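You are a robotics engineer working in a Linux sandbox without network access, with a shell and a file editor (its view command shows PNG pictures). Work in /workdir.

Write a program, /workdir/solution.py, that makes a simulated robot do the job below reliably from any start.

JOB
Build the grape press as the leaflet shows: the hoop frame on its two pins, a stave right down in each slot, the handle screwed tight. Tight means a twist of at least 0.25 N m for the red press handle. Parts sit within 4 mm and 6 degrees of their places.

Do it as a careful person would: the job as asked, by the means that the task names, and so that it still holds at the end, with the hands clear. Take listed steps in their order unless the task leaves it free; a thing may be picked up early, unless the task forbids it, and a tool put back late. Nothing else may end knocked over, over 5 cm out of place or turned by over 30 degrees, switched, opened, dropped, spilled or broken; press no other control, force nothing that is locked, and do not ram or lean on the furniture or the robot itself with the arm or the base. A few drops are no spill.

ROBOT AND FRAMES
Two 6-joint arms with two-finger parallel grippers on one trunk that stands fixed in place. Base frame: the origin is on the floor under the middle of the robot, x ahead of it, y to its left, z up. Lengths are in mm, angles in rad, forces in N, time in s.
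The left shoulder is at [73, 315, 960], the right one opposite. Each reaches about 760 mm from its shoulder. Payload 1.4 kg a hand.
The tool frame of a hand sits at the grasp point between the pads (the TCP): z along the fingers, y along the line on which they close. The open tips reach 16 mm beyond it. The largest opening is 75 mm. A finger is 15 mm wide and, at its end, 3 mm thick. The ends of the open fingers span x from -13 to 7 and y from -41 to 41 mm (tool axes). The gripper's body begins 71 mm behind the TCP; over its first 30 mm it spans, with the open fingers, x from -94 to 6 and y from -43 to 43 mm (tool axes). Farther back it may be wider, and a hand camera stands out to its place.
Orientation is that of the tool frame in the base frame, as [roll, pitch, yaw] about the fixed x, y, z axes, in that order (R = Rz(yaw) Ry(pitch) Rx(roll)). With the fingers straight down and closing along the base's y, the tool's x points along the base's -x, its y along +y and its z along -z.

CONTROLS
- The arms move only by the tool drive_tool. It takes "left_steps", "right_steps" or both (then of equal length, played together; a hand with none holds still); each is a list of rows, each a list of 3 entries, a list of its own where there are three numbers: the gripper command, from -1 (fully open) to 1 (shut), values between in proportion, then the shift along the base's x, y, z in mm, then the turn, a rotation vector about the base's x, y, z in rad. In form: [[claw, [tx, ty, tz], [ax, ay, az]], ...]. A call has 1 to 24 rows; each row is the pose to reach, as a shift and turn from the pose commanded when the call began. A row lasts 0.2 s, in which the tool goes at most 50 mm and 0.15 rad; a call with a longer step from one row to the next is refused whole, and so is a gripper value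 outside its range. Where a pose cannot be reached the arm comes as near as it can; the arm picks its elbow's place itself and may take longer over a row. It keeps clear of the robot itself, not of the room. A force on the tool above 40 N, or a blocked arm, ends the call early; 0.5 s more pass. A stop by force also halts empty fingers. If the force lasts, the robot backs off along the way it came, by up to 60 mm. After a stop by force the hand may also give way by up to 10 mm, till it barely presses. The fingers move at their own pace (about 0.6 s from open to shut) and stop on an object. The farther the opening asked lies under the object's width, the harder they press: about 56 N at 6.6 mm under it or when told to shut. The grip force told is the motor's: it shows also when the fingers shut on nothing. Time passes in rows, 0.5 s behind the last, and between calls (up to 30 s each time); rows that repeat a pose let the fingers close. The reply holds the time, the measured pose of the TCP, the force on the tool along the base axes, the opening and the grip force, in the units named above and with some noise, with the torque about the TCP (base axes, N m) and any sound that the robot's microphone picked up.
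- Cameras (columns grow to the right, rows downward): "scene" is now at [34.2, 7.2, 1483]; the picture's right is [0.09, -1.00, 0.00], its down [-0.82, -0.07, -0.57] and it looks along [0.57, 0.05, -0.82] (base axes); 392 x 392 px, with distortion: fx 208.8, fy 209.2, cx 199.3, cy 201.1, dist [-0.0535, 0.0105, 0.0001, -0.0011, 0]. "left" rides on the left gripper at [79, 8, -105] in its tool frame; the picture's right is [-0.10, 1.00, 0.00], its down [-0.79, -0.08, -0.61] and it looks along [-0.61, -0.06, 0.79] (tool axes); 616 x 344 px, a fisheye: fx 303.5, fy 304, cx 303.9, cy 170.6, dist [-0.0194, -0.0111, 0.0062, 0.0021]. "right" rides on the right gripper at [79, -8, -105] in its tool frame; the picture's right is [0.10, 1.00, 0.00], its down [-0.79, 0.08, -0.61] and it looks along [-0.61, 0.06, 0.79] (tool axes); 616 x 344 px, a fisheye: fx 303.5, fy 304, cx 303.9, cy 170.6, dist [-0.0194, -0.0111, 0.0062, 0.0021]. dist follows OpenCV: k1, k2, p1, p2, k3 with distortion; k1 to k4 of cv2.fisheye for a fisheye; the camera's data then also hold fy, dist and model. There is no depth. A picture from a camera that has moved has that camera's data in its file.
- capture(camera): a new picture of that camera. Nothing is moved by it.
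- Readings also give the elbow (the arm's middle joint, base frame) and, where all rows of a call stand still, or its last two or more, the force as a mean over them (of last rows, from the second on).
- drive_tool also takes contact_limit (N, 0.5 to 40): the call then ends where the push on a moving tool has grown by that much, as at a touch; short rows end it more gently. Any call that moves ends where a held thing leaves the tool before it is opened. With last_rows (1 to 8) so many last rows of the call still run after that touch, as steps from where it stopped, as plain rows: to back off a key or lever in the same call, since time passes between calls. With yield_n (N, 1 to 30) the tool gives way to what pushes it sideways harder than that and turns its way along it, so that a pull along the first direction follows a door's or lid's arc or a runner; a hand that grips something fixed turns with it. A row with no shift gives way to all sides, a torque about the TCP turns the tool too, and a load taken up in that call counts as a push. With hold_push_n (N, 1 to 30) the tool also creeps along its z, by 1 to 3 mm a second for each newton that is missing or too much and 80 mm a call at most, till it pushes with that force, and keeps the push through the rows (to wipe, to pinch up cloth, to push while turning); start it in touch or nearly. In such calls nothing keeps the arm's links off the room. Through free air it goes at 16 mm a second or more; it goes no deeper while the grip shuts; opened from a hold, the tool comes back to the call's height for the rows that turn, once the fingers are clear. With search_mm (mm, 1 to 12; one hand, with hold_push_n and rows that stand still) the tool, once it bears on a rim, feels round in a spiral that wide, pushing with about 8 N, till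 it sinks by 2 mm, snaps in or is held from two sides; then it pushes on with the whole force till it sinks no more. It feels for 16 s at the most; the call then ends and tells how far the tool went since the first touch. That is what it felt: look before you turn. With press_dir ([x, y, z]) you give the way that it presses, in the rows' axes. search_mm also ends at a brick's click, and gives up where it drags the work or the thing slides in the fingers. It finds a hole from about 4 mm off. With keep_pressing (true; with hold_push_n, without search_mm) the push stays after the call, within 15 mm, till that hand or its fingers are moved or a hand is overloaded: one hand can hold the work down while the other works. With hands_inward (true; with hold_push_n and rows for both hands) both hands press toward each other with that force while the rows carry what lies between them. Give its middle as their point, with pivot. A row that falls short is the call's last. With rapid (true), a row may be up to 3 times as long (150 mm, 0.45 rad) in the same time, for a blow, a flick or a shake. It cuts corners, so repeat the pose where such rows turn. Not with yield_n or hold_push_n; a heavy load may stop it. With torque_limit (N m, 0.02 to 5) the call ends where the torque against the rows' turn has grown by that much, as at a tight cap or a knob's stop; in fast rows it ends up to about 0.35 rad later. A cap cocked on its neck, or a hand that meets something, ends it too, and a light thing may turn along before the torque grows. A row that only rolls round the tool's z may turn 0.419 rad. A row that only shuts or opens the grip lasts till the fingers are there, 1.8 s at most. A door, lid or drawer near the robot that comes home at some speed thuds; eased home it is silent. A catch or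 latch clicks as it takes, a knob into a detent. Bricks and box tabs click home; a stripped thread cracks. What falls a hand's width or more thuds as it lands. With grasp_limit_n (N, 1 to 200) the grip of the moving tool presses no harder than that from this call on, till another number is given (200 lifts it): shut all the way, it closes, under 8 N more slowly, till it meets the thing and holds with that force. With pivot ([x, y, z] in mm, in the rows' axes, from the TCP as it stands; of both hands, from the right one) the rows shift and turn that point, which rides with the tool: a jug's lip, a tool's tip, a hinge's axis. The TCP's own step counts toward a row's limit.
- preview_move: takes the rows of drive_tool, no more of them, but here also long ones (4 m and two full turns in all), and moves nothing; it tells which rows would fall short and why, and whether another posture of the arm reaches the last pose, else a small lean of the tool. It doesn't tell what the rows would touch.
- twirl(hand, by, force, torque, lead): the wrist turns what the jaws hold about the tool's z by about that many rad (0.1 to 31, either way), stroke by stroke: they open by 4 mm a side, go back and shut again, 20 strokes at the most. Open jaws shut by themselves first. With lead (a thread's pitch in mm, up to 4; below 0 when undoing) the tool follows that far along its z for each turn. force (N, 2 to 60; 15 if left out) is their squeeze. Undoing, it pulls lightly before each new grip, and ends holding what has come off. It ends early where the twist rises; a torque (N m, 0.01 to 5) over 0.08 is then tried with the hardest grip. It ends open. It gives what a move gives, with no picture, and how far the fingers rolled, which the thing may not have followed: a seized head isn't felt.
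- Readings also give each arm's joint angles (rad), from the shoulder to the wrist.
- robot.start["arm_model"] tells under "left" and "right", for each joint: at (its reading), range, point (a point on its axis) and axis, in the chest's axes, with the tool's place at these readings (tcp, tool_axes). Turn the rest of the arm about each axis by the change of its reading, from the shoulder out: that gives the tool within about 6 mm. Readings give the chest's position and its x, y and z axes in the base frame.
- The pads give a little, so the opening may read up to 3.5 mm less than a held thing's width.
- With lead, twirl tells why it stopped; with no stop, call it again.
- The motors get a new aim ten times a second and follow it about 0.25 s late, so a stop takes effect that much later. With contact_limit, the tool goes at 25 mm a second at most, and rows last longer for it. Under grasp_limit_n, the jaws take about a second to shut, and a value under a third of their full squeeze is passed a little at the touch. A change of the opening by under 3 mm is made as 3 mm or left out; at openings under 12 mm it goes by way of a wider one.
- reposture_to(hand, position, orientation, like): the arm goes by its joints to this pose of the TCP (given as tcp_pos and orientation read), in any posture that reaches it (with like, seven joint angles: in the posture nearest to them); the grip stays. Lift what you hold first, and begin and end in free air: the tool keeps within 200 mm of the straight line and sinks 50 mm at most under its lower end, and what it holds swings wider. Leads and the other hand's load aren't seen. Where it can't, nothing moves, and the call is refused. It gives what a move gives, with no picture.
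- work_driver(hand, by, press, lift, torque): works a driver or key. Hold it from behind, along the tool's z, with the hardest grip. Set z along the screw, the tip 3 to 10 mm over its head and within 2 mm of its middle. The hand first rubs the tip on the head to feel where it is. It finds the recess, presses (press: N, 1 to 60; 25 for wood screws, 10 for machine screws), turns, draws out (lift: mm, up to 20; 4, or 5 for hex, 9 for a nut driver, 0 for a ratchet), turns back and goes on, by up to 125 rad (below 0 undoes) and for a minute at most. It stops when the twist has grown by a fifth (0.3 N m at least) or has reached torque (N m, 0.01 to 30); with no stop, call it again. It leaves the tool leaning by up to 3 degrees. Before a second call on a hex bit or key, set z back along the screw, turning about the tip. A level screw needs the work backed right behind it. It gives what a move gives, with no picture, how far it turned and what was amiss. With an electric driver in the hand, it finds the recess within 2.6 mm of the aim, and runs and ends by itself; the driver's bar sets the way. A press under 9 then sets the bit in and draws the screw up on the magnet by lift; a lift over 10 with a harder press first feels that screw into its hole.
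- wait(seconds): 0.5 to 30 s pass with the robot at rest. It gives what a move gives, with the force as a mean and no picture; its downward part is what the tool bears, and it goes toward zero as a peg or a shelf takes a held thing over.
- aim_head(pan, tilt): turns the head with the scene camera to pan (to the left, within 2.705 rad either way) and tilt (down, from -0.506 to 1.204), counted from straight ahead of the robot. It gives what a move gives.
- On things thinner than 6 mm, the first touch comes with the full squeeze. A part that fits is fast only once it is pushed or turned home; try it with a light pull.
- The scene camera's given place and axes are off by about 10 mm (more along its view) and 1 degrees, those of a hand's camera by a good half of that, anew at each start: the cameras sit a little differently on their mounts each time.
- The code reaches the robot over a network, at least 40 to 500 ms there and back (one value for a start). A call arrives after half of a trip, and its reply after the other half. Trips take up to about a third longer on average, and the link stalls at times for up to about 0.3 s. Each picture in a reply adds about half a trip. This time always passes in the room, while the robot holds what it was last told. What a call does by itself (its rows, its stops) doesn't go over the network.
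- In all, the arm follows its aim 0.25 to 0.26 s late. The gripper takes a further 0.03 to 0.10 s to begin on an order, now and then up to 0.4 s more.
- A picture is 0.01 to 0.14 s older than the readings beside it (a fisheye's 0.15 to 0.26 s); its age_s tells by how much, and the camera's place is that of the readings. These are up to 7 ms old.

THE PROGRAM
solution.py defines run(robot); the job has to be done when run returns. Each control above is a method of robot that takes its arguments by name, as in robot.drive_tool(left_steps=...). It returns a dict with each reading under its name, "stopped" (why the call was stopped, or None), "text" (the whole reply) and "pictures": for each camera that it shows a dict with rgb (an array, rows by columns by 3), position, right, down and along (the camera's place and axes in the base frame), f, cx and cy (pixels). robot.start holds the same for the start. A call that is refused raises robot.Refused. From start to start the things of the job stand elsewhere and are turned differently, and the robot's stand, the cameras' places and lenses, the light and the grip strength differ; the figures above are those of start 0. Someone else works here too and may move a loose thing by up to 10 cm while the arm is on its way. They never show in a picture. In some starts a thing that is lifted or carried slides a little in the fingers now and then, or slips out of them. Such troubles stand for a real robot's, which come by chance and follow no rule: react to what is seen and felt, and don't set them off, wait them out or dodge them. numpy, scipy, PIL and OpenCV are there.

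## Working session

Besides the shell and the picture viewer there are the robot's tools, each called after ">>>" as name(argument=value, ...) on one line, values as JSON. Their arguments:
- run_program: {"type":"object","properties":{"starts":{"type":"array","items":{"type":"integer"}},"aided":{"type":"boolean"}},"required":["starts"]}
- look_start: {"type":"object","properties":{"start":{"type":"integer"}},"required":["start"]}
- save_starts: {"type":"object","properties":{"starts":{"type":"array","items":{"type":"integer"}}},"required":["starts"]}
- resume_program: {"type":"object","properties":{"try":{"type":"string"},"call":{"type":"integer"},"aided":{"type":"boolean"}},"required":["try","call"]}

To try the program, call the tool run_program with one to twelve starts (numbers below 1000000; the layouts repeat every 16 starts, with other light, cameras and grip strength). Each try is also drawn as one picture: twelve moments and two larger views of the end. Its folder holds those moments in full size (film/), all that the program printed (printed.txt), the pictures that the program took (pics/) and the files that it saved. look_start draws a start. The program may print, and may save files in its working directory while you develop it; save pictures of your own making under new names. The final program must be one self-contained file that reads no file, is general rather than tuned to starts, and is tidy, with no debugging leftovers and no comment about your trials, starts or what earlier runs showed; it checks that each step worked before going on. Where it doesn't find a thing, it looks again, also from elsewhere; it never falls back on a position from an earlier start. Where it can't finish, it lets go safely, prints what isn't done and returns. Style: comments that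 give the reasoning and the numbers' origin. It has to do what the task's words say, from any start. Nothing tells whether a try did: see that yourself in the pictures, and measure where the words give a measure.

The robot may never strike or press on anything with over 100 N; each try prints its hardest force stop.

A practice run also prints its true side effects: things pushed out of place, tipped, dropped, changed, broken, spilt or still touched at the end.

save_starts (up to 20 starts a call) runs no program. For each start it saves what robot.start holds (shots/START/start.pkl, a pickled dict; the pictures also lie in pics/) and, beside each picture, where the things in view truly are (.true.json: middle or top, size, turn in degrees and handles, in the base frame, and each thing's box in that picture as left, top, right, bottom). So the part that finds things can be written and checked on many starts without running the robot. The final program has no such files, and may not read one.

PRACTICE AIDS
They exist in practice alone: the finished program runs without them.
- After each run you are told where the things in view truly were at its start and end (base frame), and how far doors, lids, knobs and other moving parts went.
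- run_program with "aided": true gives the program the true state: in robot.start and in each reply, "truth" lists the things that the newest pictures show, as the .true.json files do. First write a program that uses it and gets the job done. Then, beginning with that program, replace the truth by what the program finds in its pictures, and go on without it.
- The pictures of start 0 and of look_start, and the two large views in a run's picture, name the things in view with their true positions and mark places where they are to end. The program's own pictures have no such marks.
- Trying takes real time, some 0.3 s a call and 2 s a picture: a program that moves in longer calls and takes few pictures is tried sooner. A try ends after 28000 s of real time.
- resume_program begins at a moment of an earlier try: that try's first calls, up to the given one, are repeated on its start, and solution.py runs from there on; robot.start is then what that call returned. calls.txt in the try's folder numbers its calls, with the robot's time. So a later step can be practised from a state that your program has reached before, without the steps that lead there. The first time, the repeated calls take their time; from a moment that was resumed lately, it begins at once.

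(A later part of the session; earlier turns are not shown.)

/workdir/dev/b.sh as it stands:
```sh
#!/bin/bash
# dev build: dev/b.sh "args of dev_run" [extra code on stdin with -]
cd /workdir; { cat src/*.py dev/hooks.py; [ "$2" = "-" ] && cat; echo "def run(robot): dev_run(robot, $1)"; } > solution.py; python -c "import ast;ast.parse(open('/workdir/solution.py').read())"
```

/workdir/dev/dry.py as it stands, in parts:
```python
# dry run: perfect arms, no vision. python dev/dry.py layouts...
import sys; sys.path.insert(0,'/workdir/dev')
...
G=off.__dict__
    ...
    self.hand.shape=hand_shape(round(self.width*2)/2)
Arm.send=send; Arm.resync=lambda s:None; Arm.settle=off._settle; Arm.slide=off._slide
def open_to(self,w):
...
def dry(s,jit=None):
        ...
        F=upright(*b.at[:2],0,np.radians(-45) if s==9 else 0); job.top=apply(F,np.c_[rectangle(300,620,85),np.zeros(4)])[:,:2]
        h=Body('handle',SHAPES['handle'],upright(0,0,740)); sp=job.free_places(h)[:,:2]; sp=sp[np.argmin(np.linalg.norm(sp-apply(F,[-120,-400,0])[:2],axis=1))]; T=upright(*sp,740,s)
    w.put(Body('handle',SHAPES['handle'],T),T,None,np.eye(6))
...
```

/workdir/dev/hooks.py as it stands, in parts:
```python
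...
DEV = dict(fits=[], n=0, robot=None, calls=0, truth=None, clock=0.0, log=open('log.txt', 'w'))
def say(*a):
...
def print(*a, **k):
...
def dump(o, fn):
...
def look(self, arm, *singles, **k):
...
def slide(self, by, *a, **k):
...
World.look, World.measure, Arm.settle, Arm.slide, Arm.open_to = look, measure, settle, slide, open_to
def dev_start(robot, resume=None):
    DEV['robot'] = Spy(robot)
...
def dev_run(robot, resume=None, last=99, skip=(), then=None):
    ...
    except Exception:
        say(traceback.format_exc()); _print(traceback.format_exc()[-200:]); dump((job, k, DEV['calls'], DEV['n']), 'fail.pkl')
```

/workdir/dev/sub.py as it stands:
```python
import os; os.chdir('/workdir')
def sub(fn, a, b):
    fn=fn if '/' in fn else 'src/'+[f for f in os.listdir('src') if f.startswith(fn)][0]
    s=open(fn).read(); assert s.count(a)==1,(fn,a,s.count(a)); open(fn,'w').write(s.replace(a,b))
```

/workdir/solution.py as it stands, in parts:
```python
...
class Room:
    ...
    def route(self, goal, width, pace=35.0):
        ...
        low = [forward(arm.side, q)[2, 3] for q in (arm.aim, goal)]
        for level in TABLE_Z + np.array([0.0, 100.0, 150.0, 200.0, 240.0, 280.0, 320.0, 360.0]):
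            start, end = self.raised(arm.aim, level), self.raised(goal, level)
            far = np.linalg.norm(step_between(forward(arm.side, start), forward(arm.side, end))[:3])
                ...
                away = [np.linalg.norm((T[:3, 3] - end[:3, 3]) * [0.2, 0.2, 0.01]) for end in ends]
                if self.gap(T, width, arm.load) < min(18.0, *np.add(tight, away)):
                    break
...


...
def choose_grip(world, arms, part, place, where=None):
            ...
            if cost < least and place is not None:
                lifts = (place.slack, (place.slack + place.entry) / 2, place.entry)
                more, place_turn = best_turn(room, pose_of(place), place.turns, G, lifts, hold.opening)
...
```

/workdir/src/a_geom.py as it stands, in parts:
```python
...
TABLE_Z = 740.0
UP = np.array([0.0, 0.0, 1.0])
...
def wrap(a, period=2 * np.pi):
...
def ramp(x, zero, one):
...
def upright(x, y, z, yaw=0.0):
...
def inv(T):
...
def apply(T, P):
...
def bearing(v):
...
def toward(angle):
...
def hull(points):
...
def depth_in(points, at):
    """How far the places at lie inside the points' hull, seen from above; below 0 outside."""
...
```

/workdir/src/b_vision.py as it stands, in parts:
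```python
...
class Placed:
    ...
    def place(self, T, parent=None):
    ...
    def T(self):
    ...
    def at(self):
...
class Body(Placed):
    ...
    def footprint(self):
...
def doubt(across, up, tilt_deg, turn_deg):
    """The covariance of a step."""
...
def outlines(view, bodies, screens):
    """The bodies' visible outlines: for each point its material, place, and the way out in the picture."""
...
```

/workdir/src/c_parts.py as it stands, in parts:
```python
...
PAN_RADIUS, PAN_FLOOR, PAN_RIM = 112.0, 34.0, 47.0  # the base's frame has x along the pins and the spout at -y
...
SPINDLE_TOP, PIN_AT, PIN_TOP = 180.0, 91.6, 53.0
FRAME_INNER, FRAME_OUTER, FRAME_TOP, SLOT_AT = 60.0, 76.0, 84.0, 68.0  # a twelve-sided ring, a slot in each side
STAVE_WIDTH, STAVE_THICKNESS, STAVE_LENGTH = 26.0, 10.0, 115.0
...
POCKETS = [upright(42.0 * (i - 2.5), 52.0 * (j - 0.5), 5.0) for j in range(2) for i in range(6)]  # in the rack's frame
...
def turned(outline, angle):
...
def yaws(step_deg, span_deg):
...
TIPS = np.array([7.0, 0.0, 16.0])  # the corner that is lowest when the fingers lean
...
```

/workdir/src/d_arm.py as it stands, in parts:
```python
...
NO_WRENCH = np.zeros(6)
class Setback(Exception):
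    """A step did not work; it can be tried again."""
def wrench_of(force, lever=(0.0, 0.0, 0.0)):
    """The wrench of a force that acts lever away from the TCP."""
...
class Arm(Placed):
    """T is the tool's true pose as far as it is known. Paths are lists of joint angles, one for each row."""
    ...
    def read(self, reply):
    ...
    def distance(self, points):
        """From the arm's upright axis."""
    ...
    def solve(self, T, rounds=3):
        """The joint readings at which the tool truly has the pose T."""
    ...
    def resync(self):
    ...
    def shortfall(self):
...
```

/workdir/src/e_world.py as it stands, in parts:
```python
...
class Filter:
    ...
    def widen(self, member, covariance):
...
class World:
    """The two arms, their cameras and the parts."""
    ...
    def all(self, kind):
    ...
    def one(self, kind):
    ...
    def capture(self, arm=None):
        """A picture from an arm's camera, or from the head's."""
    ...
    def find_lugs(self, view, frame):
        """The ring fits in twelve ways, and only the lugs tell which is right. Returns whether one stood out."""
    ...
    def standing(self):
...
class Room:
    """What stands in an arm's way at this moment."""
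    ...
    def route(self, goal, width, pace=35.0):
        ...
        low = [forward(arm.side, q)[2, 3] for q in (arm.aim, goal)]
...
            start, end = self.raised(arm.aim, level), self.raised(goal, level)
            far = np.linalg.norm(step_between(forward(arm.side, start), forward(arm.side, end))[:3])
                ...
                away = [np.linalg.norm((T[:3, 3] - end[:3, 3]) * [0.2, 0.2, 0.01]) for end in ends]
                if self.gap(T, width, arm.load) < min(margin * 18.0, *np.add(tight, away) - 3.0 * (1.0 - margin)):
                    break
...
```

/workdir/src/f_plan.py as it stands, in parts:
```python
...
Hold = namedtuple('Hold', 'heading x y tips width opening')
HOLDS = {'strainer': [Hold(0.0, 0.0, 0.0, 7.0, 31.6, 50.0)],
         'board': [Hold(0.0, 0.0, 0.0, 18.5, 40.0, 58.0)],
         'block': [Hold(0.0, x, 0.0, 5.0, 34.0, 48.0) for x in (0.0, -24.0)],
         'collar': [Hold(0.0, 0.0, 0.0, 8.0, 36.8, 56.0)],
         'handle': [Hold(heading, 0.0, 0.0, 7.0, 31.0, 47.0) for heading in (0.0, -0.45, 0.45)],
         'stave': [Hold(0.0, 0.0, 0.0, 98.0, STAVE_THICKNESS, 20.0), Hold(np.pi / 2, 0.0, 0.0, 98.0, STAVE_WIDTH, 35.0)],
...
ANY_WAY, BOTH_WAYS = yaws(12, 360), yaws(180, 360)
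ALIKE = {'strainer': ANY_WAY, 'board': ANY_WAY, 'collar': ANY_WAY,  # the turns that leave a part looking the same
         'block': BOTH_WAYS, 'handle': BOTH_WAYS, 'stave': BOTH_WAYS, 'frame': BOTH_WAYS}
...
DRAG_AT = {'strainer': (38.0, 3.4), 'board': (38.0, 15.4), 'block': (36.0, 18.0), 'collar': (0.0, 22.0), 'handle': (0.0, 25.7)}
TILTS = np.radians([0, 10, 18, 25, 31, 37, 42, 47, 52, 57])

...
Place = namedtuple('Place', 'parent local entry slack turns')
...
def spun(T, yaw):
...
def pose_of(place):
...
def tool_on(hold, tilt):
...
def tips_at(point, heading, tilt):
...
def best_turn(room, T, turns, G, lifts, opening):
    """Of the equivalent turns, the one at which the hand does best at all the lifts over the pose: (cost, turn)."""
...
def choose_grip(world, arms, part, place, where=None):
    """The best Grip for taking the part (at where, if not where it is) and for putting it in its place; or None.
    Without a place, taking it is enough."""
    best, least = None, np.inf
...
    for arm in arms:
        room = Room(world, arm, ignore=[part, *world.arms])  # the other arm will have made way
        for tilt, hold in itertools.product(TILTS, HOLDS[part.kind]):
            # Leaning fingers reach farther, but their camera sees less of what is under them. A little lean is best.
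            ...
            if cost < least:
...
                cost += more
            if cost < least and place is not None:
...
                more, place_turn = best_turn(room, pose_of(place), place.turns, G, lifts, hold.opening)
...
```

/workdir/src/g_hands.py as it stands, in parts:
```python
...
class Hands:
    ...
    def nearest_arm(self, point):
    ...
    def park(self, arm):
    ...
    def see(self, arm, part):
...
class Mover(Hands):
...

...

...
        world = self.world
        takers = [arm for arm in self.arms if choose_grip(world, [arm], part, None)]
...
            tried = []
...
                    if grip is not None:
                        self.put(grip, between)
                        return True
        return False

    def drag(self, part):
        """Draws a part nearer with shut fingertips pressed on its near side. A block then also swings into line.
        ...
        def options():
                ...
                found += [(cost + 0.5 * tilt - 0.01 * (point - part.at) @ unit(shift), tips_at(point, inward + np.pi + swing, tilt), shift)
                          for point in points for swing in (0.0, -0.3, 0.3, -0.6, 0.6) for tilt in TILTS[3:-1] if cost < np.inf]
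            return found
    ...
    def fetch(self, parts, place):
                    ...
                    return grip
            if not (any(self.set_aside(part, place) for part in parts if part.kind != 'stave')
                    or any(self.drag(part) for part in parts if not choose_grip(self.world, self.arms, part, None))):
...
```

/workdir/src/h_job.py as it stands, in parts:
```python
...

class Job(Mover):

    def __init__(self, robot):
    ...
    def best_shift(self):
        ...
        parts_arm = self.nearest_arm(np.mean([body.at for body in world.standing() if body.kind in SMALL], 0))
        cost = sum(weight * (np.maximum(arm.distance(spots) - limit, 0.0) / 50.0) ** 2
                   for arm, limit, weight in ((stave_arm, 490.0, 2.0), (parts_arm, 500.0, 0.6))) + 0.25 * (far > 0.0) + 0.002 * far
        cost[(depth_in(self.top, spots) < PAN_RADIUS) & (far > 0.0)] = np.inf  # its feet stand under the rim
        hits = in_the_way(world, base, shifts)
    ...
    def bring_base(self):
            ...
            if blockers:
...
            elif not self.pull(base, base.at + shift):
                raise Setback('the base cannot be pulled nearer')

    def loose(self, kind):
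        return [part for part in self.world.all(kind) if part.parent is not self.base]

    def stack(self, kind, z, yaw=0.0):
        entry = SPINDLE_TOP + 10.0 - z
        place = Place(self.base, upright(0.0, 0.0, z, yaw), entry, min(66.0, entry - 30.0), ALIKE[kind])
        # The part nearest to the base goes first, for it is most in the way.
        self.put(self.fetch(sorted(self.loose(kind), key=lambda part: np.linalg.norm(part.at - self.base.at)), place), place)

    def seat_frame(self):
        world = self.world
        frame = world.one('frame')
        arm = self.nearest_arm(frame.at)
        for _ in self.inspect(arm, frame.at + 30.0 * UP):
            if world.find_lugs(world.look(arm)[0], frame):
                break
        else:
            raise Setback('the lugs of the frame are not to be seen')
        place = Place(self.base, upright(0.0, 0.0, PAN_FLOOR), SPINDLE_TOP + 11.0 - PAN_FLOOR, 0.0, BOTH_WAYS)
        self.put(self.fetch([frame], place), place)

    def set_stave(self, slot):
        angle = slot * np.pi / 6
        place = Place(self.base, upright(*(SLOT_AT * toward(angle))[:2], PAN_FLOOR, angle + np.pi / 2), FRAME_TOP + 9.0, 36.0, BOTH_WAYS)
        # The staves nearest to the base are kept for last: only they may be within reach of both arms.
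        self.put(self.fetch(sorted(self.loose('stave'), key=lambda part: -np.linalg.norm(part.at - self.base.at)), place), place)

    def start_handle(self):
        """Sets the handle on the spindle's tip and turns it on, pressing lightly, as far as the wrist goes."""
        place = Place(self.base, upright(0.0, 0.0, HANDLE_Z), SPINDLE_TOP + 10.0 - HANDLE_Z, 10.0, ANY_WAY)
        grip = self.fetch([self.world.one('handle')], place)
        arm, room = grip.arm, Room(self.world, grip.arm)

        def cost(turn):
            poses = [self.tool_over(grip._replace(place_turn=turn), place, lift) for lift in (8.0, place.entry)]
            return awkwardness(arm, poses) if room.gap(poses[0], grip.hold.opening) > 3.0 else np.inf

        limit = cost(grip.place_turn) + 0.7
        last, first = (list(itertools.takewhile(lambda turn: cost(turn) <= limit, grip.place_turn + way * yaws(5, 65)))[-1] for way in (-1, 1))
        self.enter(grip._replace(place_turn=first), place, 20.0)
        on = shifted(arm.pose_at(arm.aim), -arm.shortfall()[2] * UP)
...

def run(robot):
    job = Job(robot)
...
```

```bash
cd /workdir && python - <<'E'
exec(open('/workdir/dev/sub.py').read())
s=open('src/g_hands.py').read()
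a=s.index('    def free_spots(self, part):'); b=s.index('    def drag(self, part):')
s=s[:a]+'''    def free_places(self, part, shunned=()):
        """Rows of x, y and yaw at which the part can lie on the table, clear of other things and the shunned outlines."""
        grid, rows = np.mgrid[-200.0:800.0:15.0, -900.0:900.0:15.0].reshape(2, -1).T, []
        grid = grid[(depth_in(self.top, grid) > 20.0) & (grid @ toward(self.world.ahead)[:2] < self.back)]
        for yaw in yaws(20, 180) if ALIKE[part.kind] is BOTH_WAYS else (0.0,):
            outline = turned(hull(np.concatenate(part.shape.corners)), yaw)
            spots = grid[depth_in(self.top, grid[:, None] + outline).min(1) > 8.0]
            for taken in [*shunned] + [other.footprint() for other in self.world.standing() if other is not part]:
                spots = spots[depth_in(taken[:, None] - outline, spots) < -15.0]
            rows.append(np.c_[spots, np.full(len(spots), yaw)])
        return np.concatenate(rows)

    def set_aside(self, part, place, shunned=()):
        """Lays the part where it can be taken anew for the place. Returns whether there was such a spot."""
        world = self.world
        takers = [arm for arm in self.arms if choose_grip(world, [arm], part, None)]
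        rows = self.free_places(part, shunned) if takers else ()
        for giver in sorted(self.arms, key=lambda arm: arm.distance((part.T if place is None else pose_of(place))[:3, 3])) if takers else ():
            # An arm works best at about 430 mm from its axis, with the fingers heading away from that.
            headings = rows[:, 2] - bearing((rows[:, :2] - giver.axis[:2]).T) + np.array([[hold.heading] for hold in HOLDS[part.kind]])
            off = (np.maximum(np.abs(giver.distance(rows) - 430.0), np.min([np.abs(arm.distance(rows) - 430.0) for arm in takers], 0))
                   + 100.0 * np.abs(wrap(headings, np.pi)).min(0) * (ALIKE[part.kind] is BOTH_WAYS))
            tried = []
            for x, y, yaw in rows[np.argsort(off)]:
                if len(tried) < 12 and all(np.hypot(x - a, y - b) + 60.0 * abs(wrap(yaw - c, np.pi)) > 40.0 for a, b, c in tried):
                    tried.append((x, y, yaw))
                    between = Place(None, upright(x, y, TABLE_Z, yaw), 30.0, 0.0, ALIKE[part.kind])
                    grip = self.take(part, between) if choose_grip(world, [giver], part, place, where=between.local) else None
                    if grip is not None:
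                        self.put(grip, between)
                        return True
        return False

'''+s[b:]
open('src/g_hands.py','w').write(s)
sub('h','''                part, spots = blockers[0], self.free_spots(blockers[0])
                swept = np.r_[base.footprint(), base.footprint() + shift[:2]]
                spots = spots[depth_in(swept, spots) < -np.abs(part.shape.box[:, :2]).max() - 25.0]
                if not self.set_aside(part, None, spots):
                    raise Setback(f'there is no room for the {part.kind} that is in the way of the base')
''','''                swept = hull([base.footprint() + along * shift[:2] + 12.0 * toward(a)[:2] for along in (0, 1) for a in yaws(90, 360)])
                if not self.set_aside(blockers[0], None, [swept]):
                    raise Setback(f'there is no room for the {blockers[0].kind} that is in the way of the base')
''')
sub('f','''                lifts = (0.0, 25.0, 55.0, 115.0) if part.kind == 'stave' else (0.0, 25.0, 55.0)  # a stave must rise over the others
                more, turn = best_turn(room, part.T if where is None else where, ALIKE[part.kind], G, lifts, hold.opening)
''','''                more, turn = best_turn(room, part.T if where is None else where, ALIKE[part.kind], G, (0.0, 25.0, 55.0, *rise), hold.opening)
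''')
sub('f','''lifts = (place.slack, (place.slack + place.entry) / 2, place.entry)''','''lifts = (place.slack, (place.slack + place.entry) / 2, place.entry, *rise)''')
sub('f','''    best, least = None, np.inf
    for arm in arms:
        room = Room(world, arm, ignore=[part''','''    best, least = None, np.inf
    rise = [STAVE_LENGTH + 5.0] * (part.kind == 'stave')  # a stave must go straight up till it is over the others
    for arm in arms:
        room = Room(world, arm, ignore=[part''')
sub('e','''        for level in TABLE_Z + np.array([0.0, 100.0, 150.0, 200.0, 240.0, 280.0, 320.0, 360.0]):
''','''        for margin, level in itertools.product((1.0, 0.4), TABLE_Z + np.array([0.0, 100.0, 150.0, 200.0, 240.0, 280.0, 320.0, 360.0])):
''')
sub('e','''< min(18.0, *np.add(tight, away)):''','''< min(margin * 18.0, *np.add(tight, away) - 3.0 * (1.0 - margin)):''')
sub('dev/dry.py',"sp=job.free_spots(h);","sp=job.free_places(h)[:,:2];")
E
export OMP_NUM_THREADS=1; (python dev/dry.py 0 1 2 3 4 5 6 7 > /tmp/d1.txt 2>&1 &  python dev/dry.py 8 9 10 11 12 13 14 15 > /tmp/d2.txt 2>&1; wait); cat /tmp/d1.txt /tmp/d2.txt | sed -E 's/(stL[0-9]+\/[0-9.]+\(0\.[3-9][0-9]\) )+/.. /g'
```

```text
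0 7s blL10/0.60>T(0.90) [haul base L t25 [-163.  -25.]] L509 R553 | stR47/0.40(1.06) boR52/0.16(1.16) blR47/0.74(0.50) blR37/1.08(0.54) blL31/1.03(0.39) frL25/0.55>T(0.96) frL42/0.92(0.46) .. !!stave 12: no grip gets a stave to its place!!
1 8s [haul base L t25 [-127.  -13.]] L541 R621 | [haul strainer R t47 [-72. -20.]] stR47/0.50(0.56) boR52/0.46(0.72) blR10/0.40>T(0.42) blL47/0.88(0.43) blR47/0.78(0.46) [haul block R t31 [-60. -45.]] [haul block R t25 [-75.  -0.]] blL31/0.15>T(0.96) blL47/1.19(0.39) frL52/0.33>T(1.18) frL52/1.06(0.56) !!stave 1: no grip gets a stave to its place!!
2 6s blL10/0.93>T(0.91) [haul base R t18 [-66. -27.]] L472 R504 | stR25/0.89(0.64) boR25/1.02(0.59) blR25/0.94(0.44) blL18/0.57(0.45) blL31/1.02(0.46) frL52/0.13(0.92) .. coR25/0.80(0.63) haR25/0.77(0.30) crankL40 crankL40
3 10s [haul base L t18 [-103.  -13.]] L504 R547 | stR31/0.49(0.55) boR37/0.45(0.75) blR42/0.65(0.52) blR37/0.40(0.54) [haul block R t52 [-67. -34.]] [haul block R t37 [-68. -31.]] [haul block R t25 [-69. -29.]] blR42/0.44(0.52) frL31/0.30>T(0.34) frL42/0.07(0.97) .. coR31/1.12(0.55) haR31/0.96(0.34) crankL40 crankL40
4 7s [haul base L t18 [-103.  -13.]] L399 R524 | stR31/0.50(0.74) boR31/0.69(0.70) blL18/0.80(0.49) blR31/1.11(0.49) blR31/0.93(0.49) frL10/0.55>T(0.60) frL42/1.02(1.03) .. coR25/0.91(0.49) haR25/0.57(0.31) crankL40 crankL40
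5 7s coR10/0.80>T(0.90) [haul base R t18 [-127.    0.]] L501 R488 | stR25/0.48(0.69) boR47/0.38(1.16) blR25/0.60(0.56) blR25/0.54(0.40) blL31/0.46(0.66) frL52/0.47(0.45) .. coR18/0.98(0.44) haR18/1.01(0.25) crankR40 crankR40
6 7s [haul base L t10 [-43.  14.]] L483 R504 | stR25/0.40(0.64) boR25/0.65(0.59) blR31/0.79(0.46) blR25/0.56(0.51) [haul block R t47 [-69.  30.]] blR47/0.22(0.76) frL10/0.38>T(0.53) frL47/0.95(0.41) .. coR25/1.12(0.63) haR25/1.08(0.29) crankL40 crankL40
7 6s L434 R507 | stR25/1.01(0.63) boR25/1.15(0.58) blR31/0.68(0.54) blR25/0.69(0.43) blL18/0.56(0.43) frL52/0.42(0.99) .. coR25/0.98(0.62) haR25/0.41(0.31) crankL40 crankL40
8 6s [haul base L t18 [-103.    0.]] L512 R557 | stR31/0.88(0.45) boR37/0.87(0.67) blL31/0.89(0.30) blR37/1.01(0.44) blR42/0.83(0.40) frL52/0.08(0.78) .. coR31/1.07(0.45) haR31/1.05(0.31) crankL40 crankL40
9 5s L802 R376 | stR18/0.87(0.69) boR18/0.41(0.64) blR10/0.42(0.41) blR10/0.91(0.48) blR10/0.53(0.41) frR52/1.13(0.85) stR42/0.52(0.81) stR37/0.66(1.02) stR42/0.62(0.91) stR37/0.94(0.38) stR57/0.59(0.80) stR37/1.03(0.48) stR31/0.76(0.74) stR25/0.75(0.74) stR25/0.67(0.71) stR52/0.67(0.65) stR25/0.57(0.75) stR25/0.72(0.56) coR10/0.92(0.49) haR10/0.91(0.38) crankR40 crankR40
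10 7s [haul base L t18 [-91.  13.]] L494 R498 | stR25/0.41(0.66) boR47/0.50(1.21) blR25/0.81(0.43) blR25/0.66(0.46) blR25/0.60(0.43) frL18/0.48>T(0.91) frL42/0.98(0.98) .. coR25/1.07(0.65) haR25/0.88(0.28) crankL40 crankL40
11 13s [haul base R t18 [-102.   51.]] L571 R505 | stR37/0.52(1.03) [haul board R t52 [-51.  55.]] boR47/0.42(1.25) blR31/0.35(0.46) blR25/0.56(0.50) blR31/0.41(0.46) frL47/0.32>T(0.74) frL47/0.76(0.45) stR57/0.51(0.59) .. coR31/0.51(0.83) haR25/0.96(0.28) crankR40 crankR40
12 9s blR10/0.90>T(0.94) [haul base L t10 [-66.  27.]] L490 R458 | stR18/0.79(0.54) boR37/0.58(1.06) blR25/0.86(0.49) blR18/1.02(0.46) [haul block R t52 [-56. -50.]] blL42/0.09(0.81) frL25/0.75>T(0.21) frL42/0.76(0.91) .. coR37/0.42(1.10) haR18/0.95(0.25) crankR40 crankR40
13 6s [haul base L t10 [-103.  -26.]] L470 R512 | stR25/0.53(0.61) boR25/0.68(0.56) blL25/1.00(0.41) blR31/0.79(0.57) blL25/0.37(0.41) frL52/0.06(0.95) .. coR25/0.56(0.61) haR25/0.80(0.34) crankL40 crankL40
14 5s L466 R510 | stR25/0.98(0.62) boR25/1.03(0.57) blR31/0.64(0.55) blL18/0.53(0.46) blR31/0.62(0.55) frL52/0.64(0.95) .. coR25/0.64(0.61) haR25/0.60(0.31) crankL40 crankL40
15 7s [haul base R t18 [-103.  -38.]] L447 R522 | stR37/0.58(0.96) boR37/0.53(0.92) blR31/1.18(0.56) blL18/0.46(0.53) blR31/1.18(0.56) frL31/0.41>T(0.57) frR42/0.45(0.61) .. coR25/0.76(0.51) haR25/0.80(0.30) crankL40 crankL40
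```

```bash
cd /workdir && python - <<'E'
exec(open('/workdir/dev/sub.py').read())
s=open('src/g_hands.py').read()
a=s.index('    def set_aside(self'); b=s.index('    def drag(self, part):')
s=s[:a]+'''    def spare_places(self, part, arms, shunned=()):
        """Some unlike places, the handiest for the arms first, at which to leave the part for a while."""
        if part.kind == 'stave':
            rack = self.world.one('rack')
            free = [Place(rack, pocket, 34.0, 0.0, BOTH_WAYS) for pocket in POCKETS
                    if all(np.linalg.norm((stave.at - apply(rack.T, pocket[:3, 3]))[:2]) > 20.0
                           for stave in self.world.all('stave') if stave.parent is rack)]
            return sorted(free, key=lambda place: max(arm.distance(pose_of(place)[:3, 3]) for arm in arms))
        rows, chosen = self.free_places(part, shunned), []
        # An arm works best at about 430 mm from its axis, with the fingers heading away from that.
        headings = rows[:, 2] - bearing((rows[:, :2] - arms[0].axis[:2]).T) + np.array([[hold.heading] for hold in HOLDS[part.kind]])
        off = (np.max([np.abs(arm.distance(rows) - 430.0) for arm in arms], 0)
               + 100.0 * np.abs(wrap(headings, np.pi)).min(0) * (ALIKE[part.kind] is BOTH_WAYS))
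        for x, y, yaw in rows[np.argsort(off)]:
            if len(chosen) < 12 and all(np.hypot(x - a, y - b) + 60.0 * abs(wrap(yaw - c, np.pi)) > 40.0 for a, b, c in chosen):
                chosen.append((x, y, yaw))
        return [Place(None, upright(x, y, TABLE_Z, yaw), 30.0, 0.0, ALIKE[part.kind]) for x, y, yaw in chosen]

    def set_aside(self, part, place, shunned=()):
        """Lays the part where it can be taken anew for the place. Returns whether there was such a spot."""
        world, goal = self.world, part.T if place is None else pose_of(place)
        takers = sorted((arm for arm in self.arms if choose_grip(world, [arm], part, None)), key=lambda arm: arm.distance(goal[:3, 3]))
        for giver in sorted(self.arms, key=lambda arm: arm.distance(goal[:3, 3])) if takers else ():
            for between in self.spare_places(part, [giver, takers[0]], shunned):
                grip = self.take(part, between) if choose_grip(world, [giver], part, place, where=pose_of(between)) else None
                if grip is not None:
                    self.put(grip, between)
                    return True
        return False

'''+s[b:]
open('src/g_hands.py','w').write(s)
sub('g',"for part in parts if part.kind != 'stave')","for part in parts)")
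sub('f',"52, 57])","52, 57, 62, 67])")
sub('g',"TILTS[3:-1]","TILTS[3:9]")
sub('h','''        cost = sum(weight * (np.maximum(arm.distance(spots) - limit, 0.0) / 50.0) ** 2
                   for arm, limit, weight in ((stave_arm, 490.0, 2.0), (parts_arm, 500.0, 0.6))) + 0.25 * (far > 0.0) + 0.002 * far
''','''        cost = (2.0 * (np.maximum(stave_arm.distance(spots) - 485.0, 0.0) / 50.0) ** 2 + 1.2 * ramp(parts_arm.distance(spots), 505.0, 600.0)
                + 0.2 * (far > 0.0) + 0.002 * far)
''')
E
export OMP_NUM_THREADS=1; (python dev/dry.py 0 1 2 3 4 5 6 7 > /tmp/d1.txt 2>&1 &  python dev/dry.py 8 9 10 11 12 13 14 15 > /tmp/d2.txt 2>&1; wait); cat /tmp/d1.txt /tmp/d2.txt | sed -E 's/(stL[1-4][0-9]+\/[0-9.]+\(0\.[3-9][0-9]\) )+/.. /g; s/\/[0-9.]+//g; s/\([0-9.]+\)//g'
```

```text
0 10s blL10>T [haul base L t25 [-163.    0.]] [haul base R t18 [-17. -17.]] L492 R545 | stR47 boR52 blR42 blR37 blL31 frL25>T frL42 .. coR31 haL37 crankL40 crankL40
1 16s [haul base L t25 [-127.   38.]] L524 R650 | [haul strainer R t47 [-72. -20.]] stR52 boR52 blR25>T blL47 blL31 [haul block R t31 [-60. -45.]] [haul block R t25 [-75.  -0.]] blL47 frL52>T frL42 .. stL52 stL25 .. stL25 .. coR52 haR52 crankL40 crankL40
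2 7s blL10>T [haul base R t18 [-66. -27.]] L472 R504 | stR25 boR25 blR25 blL18 blL31 frL52 .. coR25 haR25 crankL40 crankL40
3 11s [haul base L t18 [-103.    0.]] L498 R554 | stR31 boR37 blR42 blR37 [haul block R t52 [-67. -34.]] [haul block R t37 [-68. -31.]] [haul block R t25 [-69. -29.]] blR42 frL31>T frL42 .. coR31 haR31 crankL40 crankL40
4 7s [haul base L t18 [-103.  -13.]] L399 R524 | stR31 boR31 blL18 blR31 blR31 frL62 .. coR25 haR25 crankL40 crankL40
5 8s coR10>T [haul base R t18 [-127.    0.]] L501 R488 | stR25 boR47 blR25 blR25 blL31 frL52 .. stL52 .. coR18 haR18 crankR40 crankR40
6 8s [haul base L t10 [-43.  14.]] L483 R504 | stR25 boR25 blR31 blR25 [haul block R t47 [-69.  30.]] blR47 frL10>T frL47 .. coR25 haR25 crankL40 crankL40
7 6s L434 R507 | stR25 boR25 blR31 blR25 blL18 frL52 .. coR25 haR25 crankL40 crankL40
8 7s [haul base L t18 [-103.   26.]] L500 R572 | stR37 boR37 blL31 blR42 blR47 frL62 .. coR37 haR37 crankL40 crankL40
9 7s L802 R376 | stR18 boR18 blR10 blR10 blR10 frR52 stR42 stR37 stR42 stR37 stR57 stR37 stR31 stR25 stR25 stR52 stR25 stR25 coR10 haR10 crankR40 crankR40
10 8s [haul base L t18 [-91.  26.]] L487 R506 | stR25 boR47 blR25 blR25 blR25 frL18>T frL42 .. coR25 haR25 crankL40 crankL40
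11 10s [haul base R t18 [-102.   51.]] L571 R505 | stR37 [haul board R t52 [-51.  55.]] boR47 blR31 blR25 blR31 frL67>T frR42 stL67 stL57 stL57 stL57 stL67 .. stL67 .. coR31 haR25 crankR40 crankR40
12 10s blR10>T [haul base L t10 [-79.  26.]] L482 R449 | stR18 boR37 blR18 blR18 [haul block R t47 [-56. -50.]] blL47 frL31>T frR42 .. coR37 haR18 crankR40 crankR40
13 7s [haul base L t10 [-103.  -26.]] L470 R512 | stR25 boR25 blL25 blR31 blL25 frL62 .. coR25 haR25 crankL40 crankL40
14 7s L466 R510 | stR25 boR25 blR31 blL18 blR31 frL52 .. coR25 haR25 crankL40 crankL40
15 8s [haul base R t18 [-103.  -38.]] L447 R522 | stR37 boR37 blR31 blL18 blR31 frL31>T frR42 .. coR25 haR25 crankL40 crankL40
```

```bash
cd /workdir && python - <<'E'
exec(open('/workdir/dev/sub.py').read())
sub('f','itertools.product(TILTS, HOLDS[part.kind])','itertools.product(TILTS if rise else TILTS[:-2], HOLDS[part.kind])')
s=open('src/h_job.py').read()
a=s.index('    def loose(self, kind):'); b=s.index('    def start_handle(self):')
s=s[:a]+'''    def loose(self, kind):
        return [part for part in self.world.all(kind) if part.parent is not self.base]

    def placed(self, kind, place):
        """The part that has been put in the place, or None."""
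        apart = {part: np.abs(part.local[:3, 3] - place.local[:3, 3]) for part in self.world.all(kind) if part.parent is self.base}
        return next((part for part, d in apart.items() if max(d[:2]) < 15.0 and (kind != 'block' or d[2] < 9.0)), None)

    def install(self, kind, place, order):
        """Brings a part of the kind to the place, unless one is there, and sees to it that it sits right."""
        if self.placed(kind, place) is None:
            self.put(self.fetch(sorted(self.loose(kind), key=order), place), place)
        part = self.placed(kind, place)
        for _ in range(3):
            high, tilt, turn = misfit(part, place)
            # The job allows 4 mm and 6 degrees; the rest is left for the error of the look.
            if high > 2.5 or tilt > 0.07:
                self.press_down(part)
            elif turn > 0.06 and kind == 'block':
                self.square(part, place)
            else:
                return
        raise Setback(f'the {kind} does not sit right')

    def press_down(self, part):
        def options():
            inward = [bearing(arm.axis - part.at) for arm in self.arms]
            if part.kind == 'stave':
                points = [apply(part.T, [0.0, 0.0, STAVE_LENGTH])]
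            else:
                points = [apply(part.T, PRESS_AT[part.kind][0] * toward(angle) + PRESS_AT[part.kind][1] * UP) for angle in yaws(180, 360)]
            return [(tilt, tips_at(point, angle + np.pi + swing, tilt), np.zeros(3))
                    for point in points for angle in inward for swing in (0.0, -0.6, 0.6) for tilt in TILTS[:9]]

        touched = self.touch(part, options, 0.0, ignore=[part])
        if touched is None:
            raise Setback(f'the {part.kind} stands too high and is out of reach')
        arm = touched[0]
        for force in (3.0, 6.0):
            arm.follow([arm.solve(arm.T)] * 3, wrench_of(-force * UP, arm.T[:3, :3] @ TIPS))
        arm.follow([arm.solve(arm.T)] * 2)
        arm.slide(45.0 * UP)
        self.world.filter.widen(part, doubt(0.5, 4.0, 1.5, 1.0))
        self.see(arm, part)

    def square(self, block, place):
        """Turns a block into line about the spindle, by closing the fingers on its end."""
        hold = Hold(0.0, -34.0, 0.0, 6.0, 34.0, 64.0)
        touched = self.touch(self.base, lambda: [(0.5 * tilt, spun(pose_of(place), turn) @ tool_on(hold, tilt), np.zeros(3))
                                                 for turn in BOTH_WAYS for tilt in TILTS[:-2]], hold.opening)
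        if touched is None:
            raise Setback('the block is askew and out of reach')
        arm = touched[0]
        arm.open_to(hold.width - 2.0)
        arm.open_to(hold.opening)
        self.world.put(block, pose_of(place), self.base, doubt(0.6, 1.0, 0.5, 4.0))
        arm.slide(45.0 * UP)
        self.see(arm, block)

    def stack(self, kind, z, yaw=0.0):
        entry = SPINDLE_TOP + 10.0 - z
        place = Place(self.base, upright(0.0, 0.0, z, yaw), entry, min(66.0, entry - 30.0), ALIKE[kind])
        self.install(kind, place, lambda part: np.linalg.norm(part.at - self.base.at))  # the nearest is most in the way

    def seat_frame(self):
        world, frame = self.world, self.world.one('frame')
        if frame.parent is None:
            arm = self.nearest_arm(frame.at)
            if not any(world.find_lugs(world.look(arm)[0], frame) for _ in self.inspect(arm, frame.at + 30.0 * UP)):
                raise Setback('the lugs of the frame are not to be seen')
        self.install('frame', Place(self.base, upright(0.0, 0.0, PAN_FLOOR), SPINDLE_TOP + 11.0 - PAN_FLOOR, 0.0, BOTH_WAYS), id)

    def set_stave(self, slot):
        angle = slot * np.pi / 6
        place = Place(self.base, upright(*(SLOT_AT * toward(angle))[:2], PAN_FLOOR, angle + np.pi / 2), FRAME_TOP + 9.0, 36.0, BOTH_WAYS)
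        # The staves nearest to the base are kept for last: only they may be within reach of both arms.
        self.install('stave', place, lambda part: -np.linalg.norm(part.at - self.base.at))

'''+s[b:]
s=s.replace('''class Job(Mover):
''','''def misfit(part, place):
    """By how much a part stands higher than its place, leans, and is turned."""
    off = inv(place.local) @ part.local
    return off[2, 3], np.linalg.norm(off[:2, 2]), abs(wrap(bearing(off[:3, 0]), np.pi)) * (place.turns is BOTH_WAYS)


class Job(Mover):
''')
s=s.replace('''CRANK = ''','''# Where a fingertip presses on a part that isn't down: how far from its middle, and how high.
PRESS_AT = {'strainer': (24.0, 3.4), 'board': (28.0, 15.4), 'block': (20.0, 18.0), 'collar': (13.0, 22.0), 'frame': (74.0, FRAME_TOP)}
CRANK = ''',1)
a=s.index('def run(robot):')
s=s[:a].rstrip('\n')+'''

    def recover(self):
        """Frees the hands and looks at everything anew."""
        world = self.world
        for arm in self.arms:
            if not arm.in_step:
                arm.resync()
        for arm in self.arms:
            if arm.load is not None:
                raise NotImplementedError('load')
        for arm in self.arms:
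            self.park(arm)
        view, seen = world.look(None)
        for body in world.standing():
            if body not in seen:
                world.locate(view, body, body.at, 250.0)

    def attempt(self, name, step, arguments):
        for _ in range(4):
            try:
                return step(*arguments)
            except Setback as setback:
                print(f'{name}: {setback}')
                self.recover()
        raise NotImplementedError(name)


def run(robot):
    job = Job(robot)
    for name, step, arguments in job.steps():
        job.attempt(name, step, arguments)
'''
open('src/h_job.py','w').write(s)
sub('dev/hooks.py','''def dev_start(robot''','''_misfit = misfit
def misfit(part, place):
    r = _misfit(part, place); say('MISFIT', part.kind, 'high %.1f tilt %.1f turn %.1f' % (r[0], np.degrees(r[1]), np.degrees(r[2])), 'xy', (part.local - place.local)[:2, 3]); return r
_follow = Arm.follow
def follow(self, path, wrench=NO_WRENCH, hold=1):
    _follow(self, path, wrench, hold)
    if np.abs(np.asarray(wrench).reshape(-1, 6)[-1, :3]).max() > 3.1: say('  push', np.asarray(wrench).reshape(-1, 6)[-1, :3], 'at', self.at, 'short', self.shortfall(), 'F', DEV['reply'][self.side + '_force'])
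Arm.follow = follow
_touch = choose_touch
def choose_touch(*a, **k):
    r = _touch(*a, **k); say('touch', r and (r[0].side, r[1][:3, 3], 'tilt %.0f' % np.degrees(np.arccos(-r[1][2, 2])), r[2])); return r
_locate = World.locate
def locate(self, view, body, middle, radius):
    p = body.at.copy(); r = _locate(self, view, body, middle, radius); say('  locate', body.kind, r, p[:2], '->', body.at[:2], 'yaw %.0f' % np.degrees(body.yaw)); return r
World.locate = locate
def dev_start(robot''')
sub('dev/hooks.py',"dump((job, k, DEV['calls'], DEV['n']), 'fail.pkl')","""dump((job, k, DEV['calls'], DEV['n']), 'fail.pkl'); say('===== FAIL')
        for c in ('left', 'right', 'scene'): robot.capture(camera=c)""")
sub('dev/dry.py',"Arm.settle=off._settle;","Arm.settle=off._settle; Arm.follow=off._follow; G['choose_touch']=off._touch;")
E
python dev/dry.py 7 | cut -c1-300; dev/b.sh ""
```

```text
7 6s L434 R507 | stR25/1.01(0.63) boR25/1.15(0.58) blR31/0.68(0.54) blR25/0.69(0.43) blL18/0.56(0.43) frL52/0.42(0.99) stL31/0.58(0.51) stL31/0.71(0.70) stL31/0.52(0.74) stL31/0.65(0.64) stL25/0.43(0.53) stL18/0.47(0.49) stL25/0.57(0.41) stL18/0.77(0.54) stL18/0.69(0.59) stL25/0.74(0.60) stL18/0.56(
```

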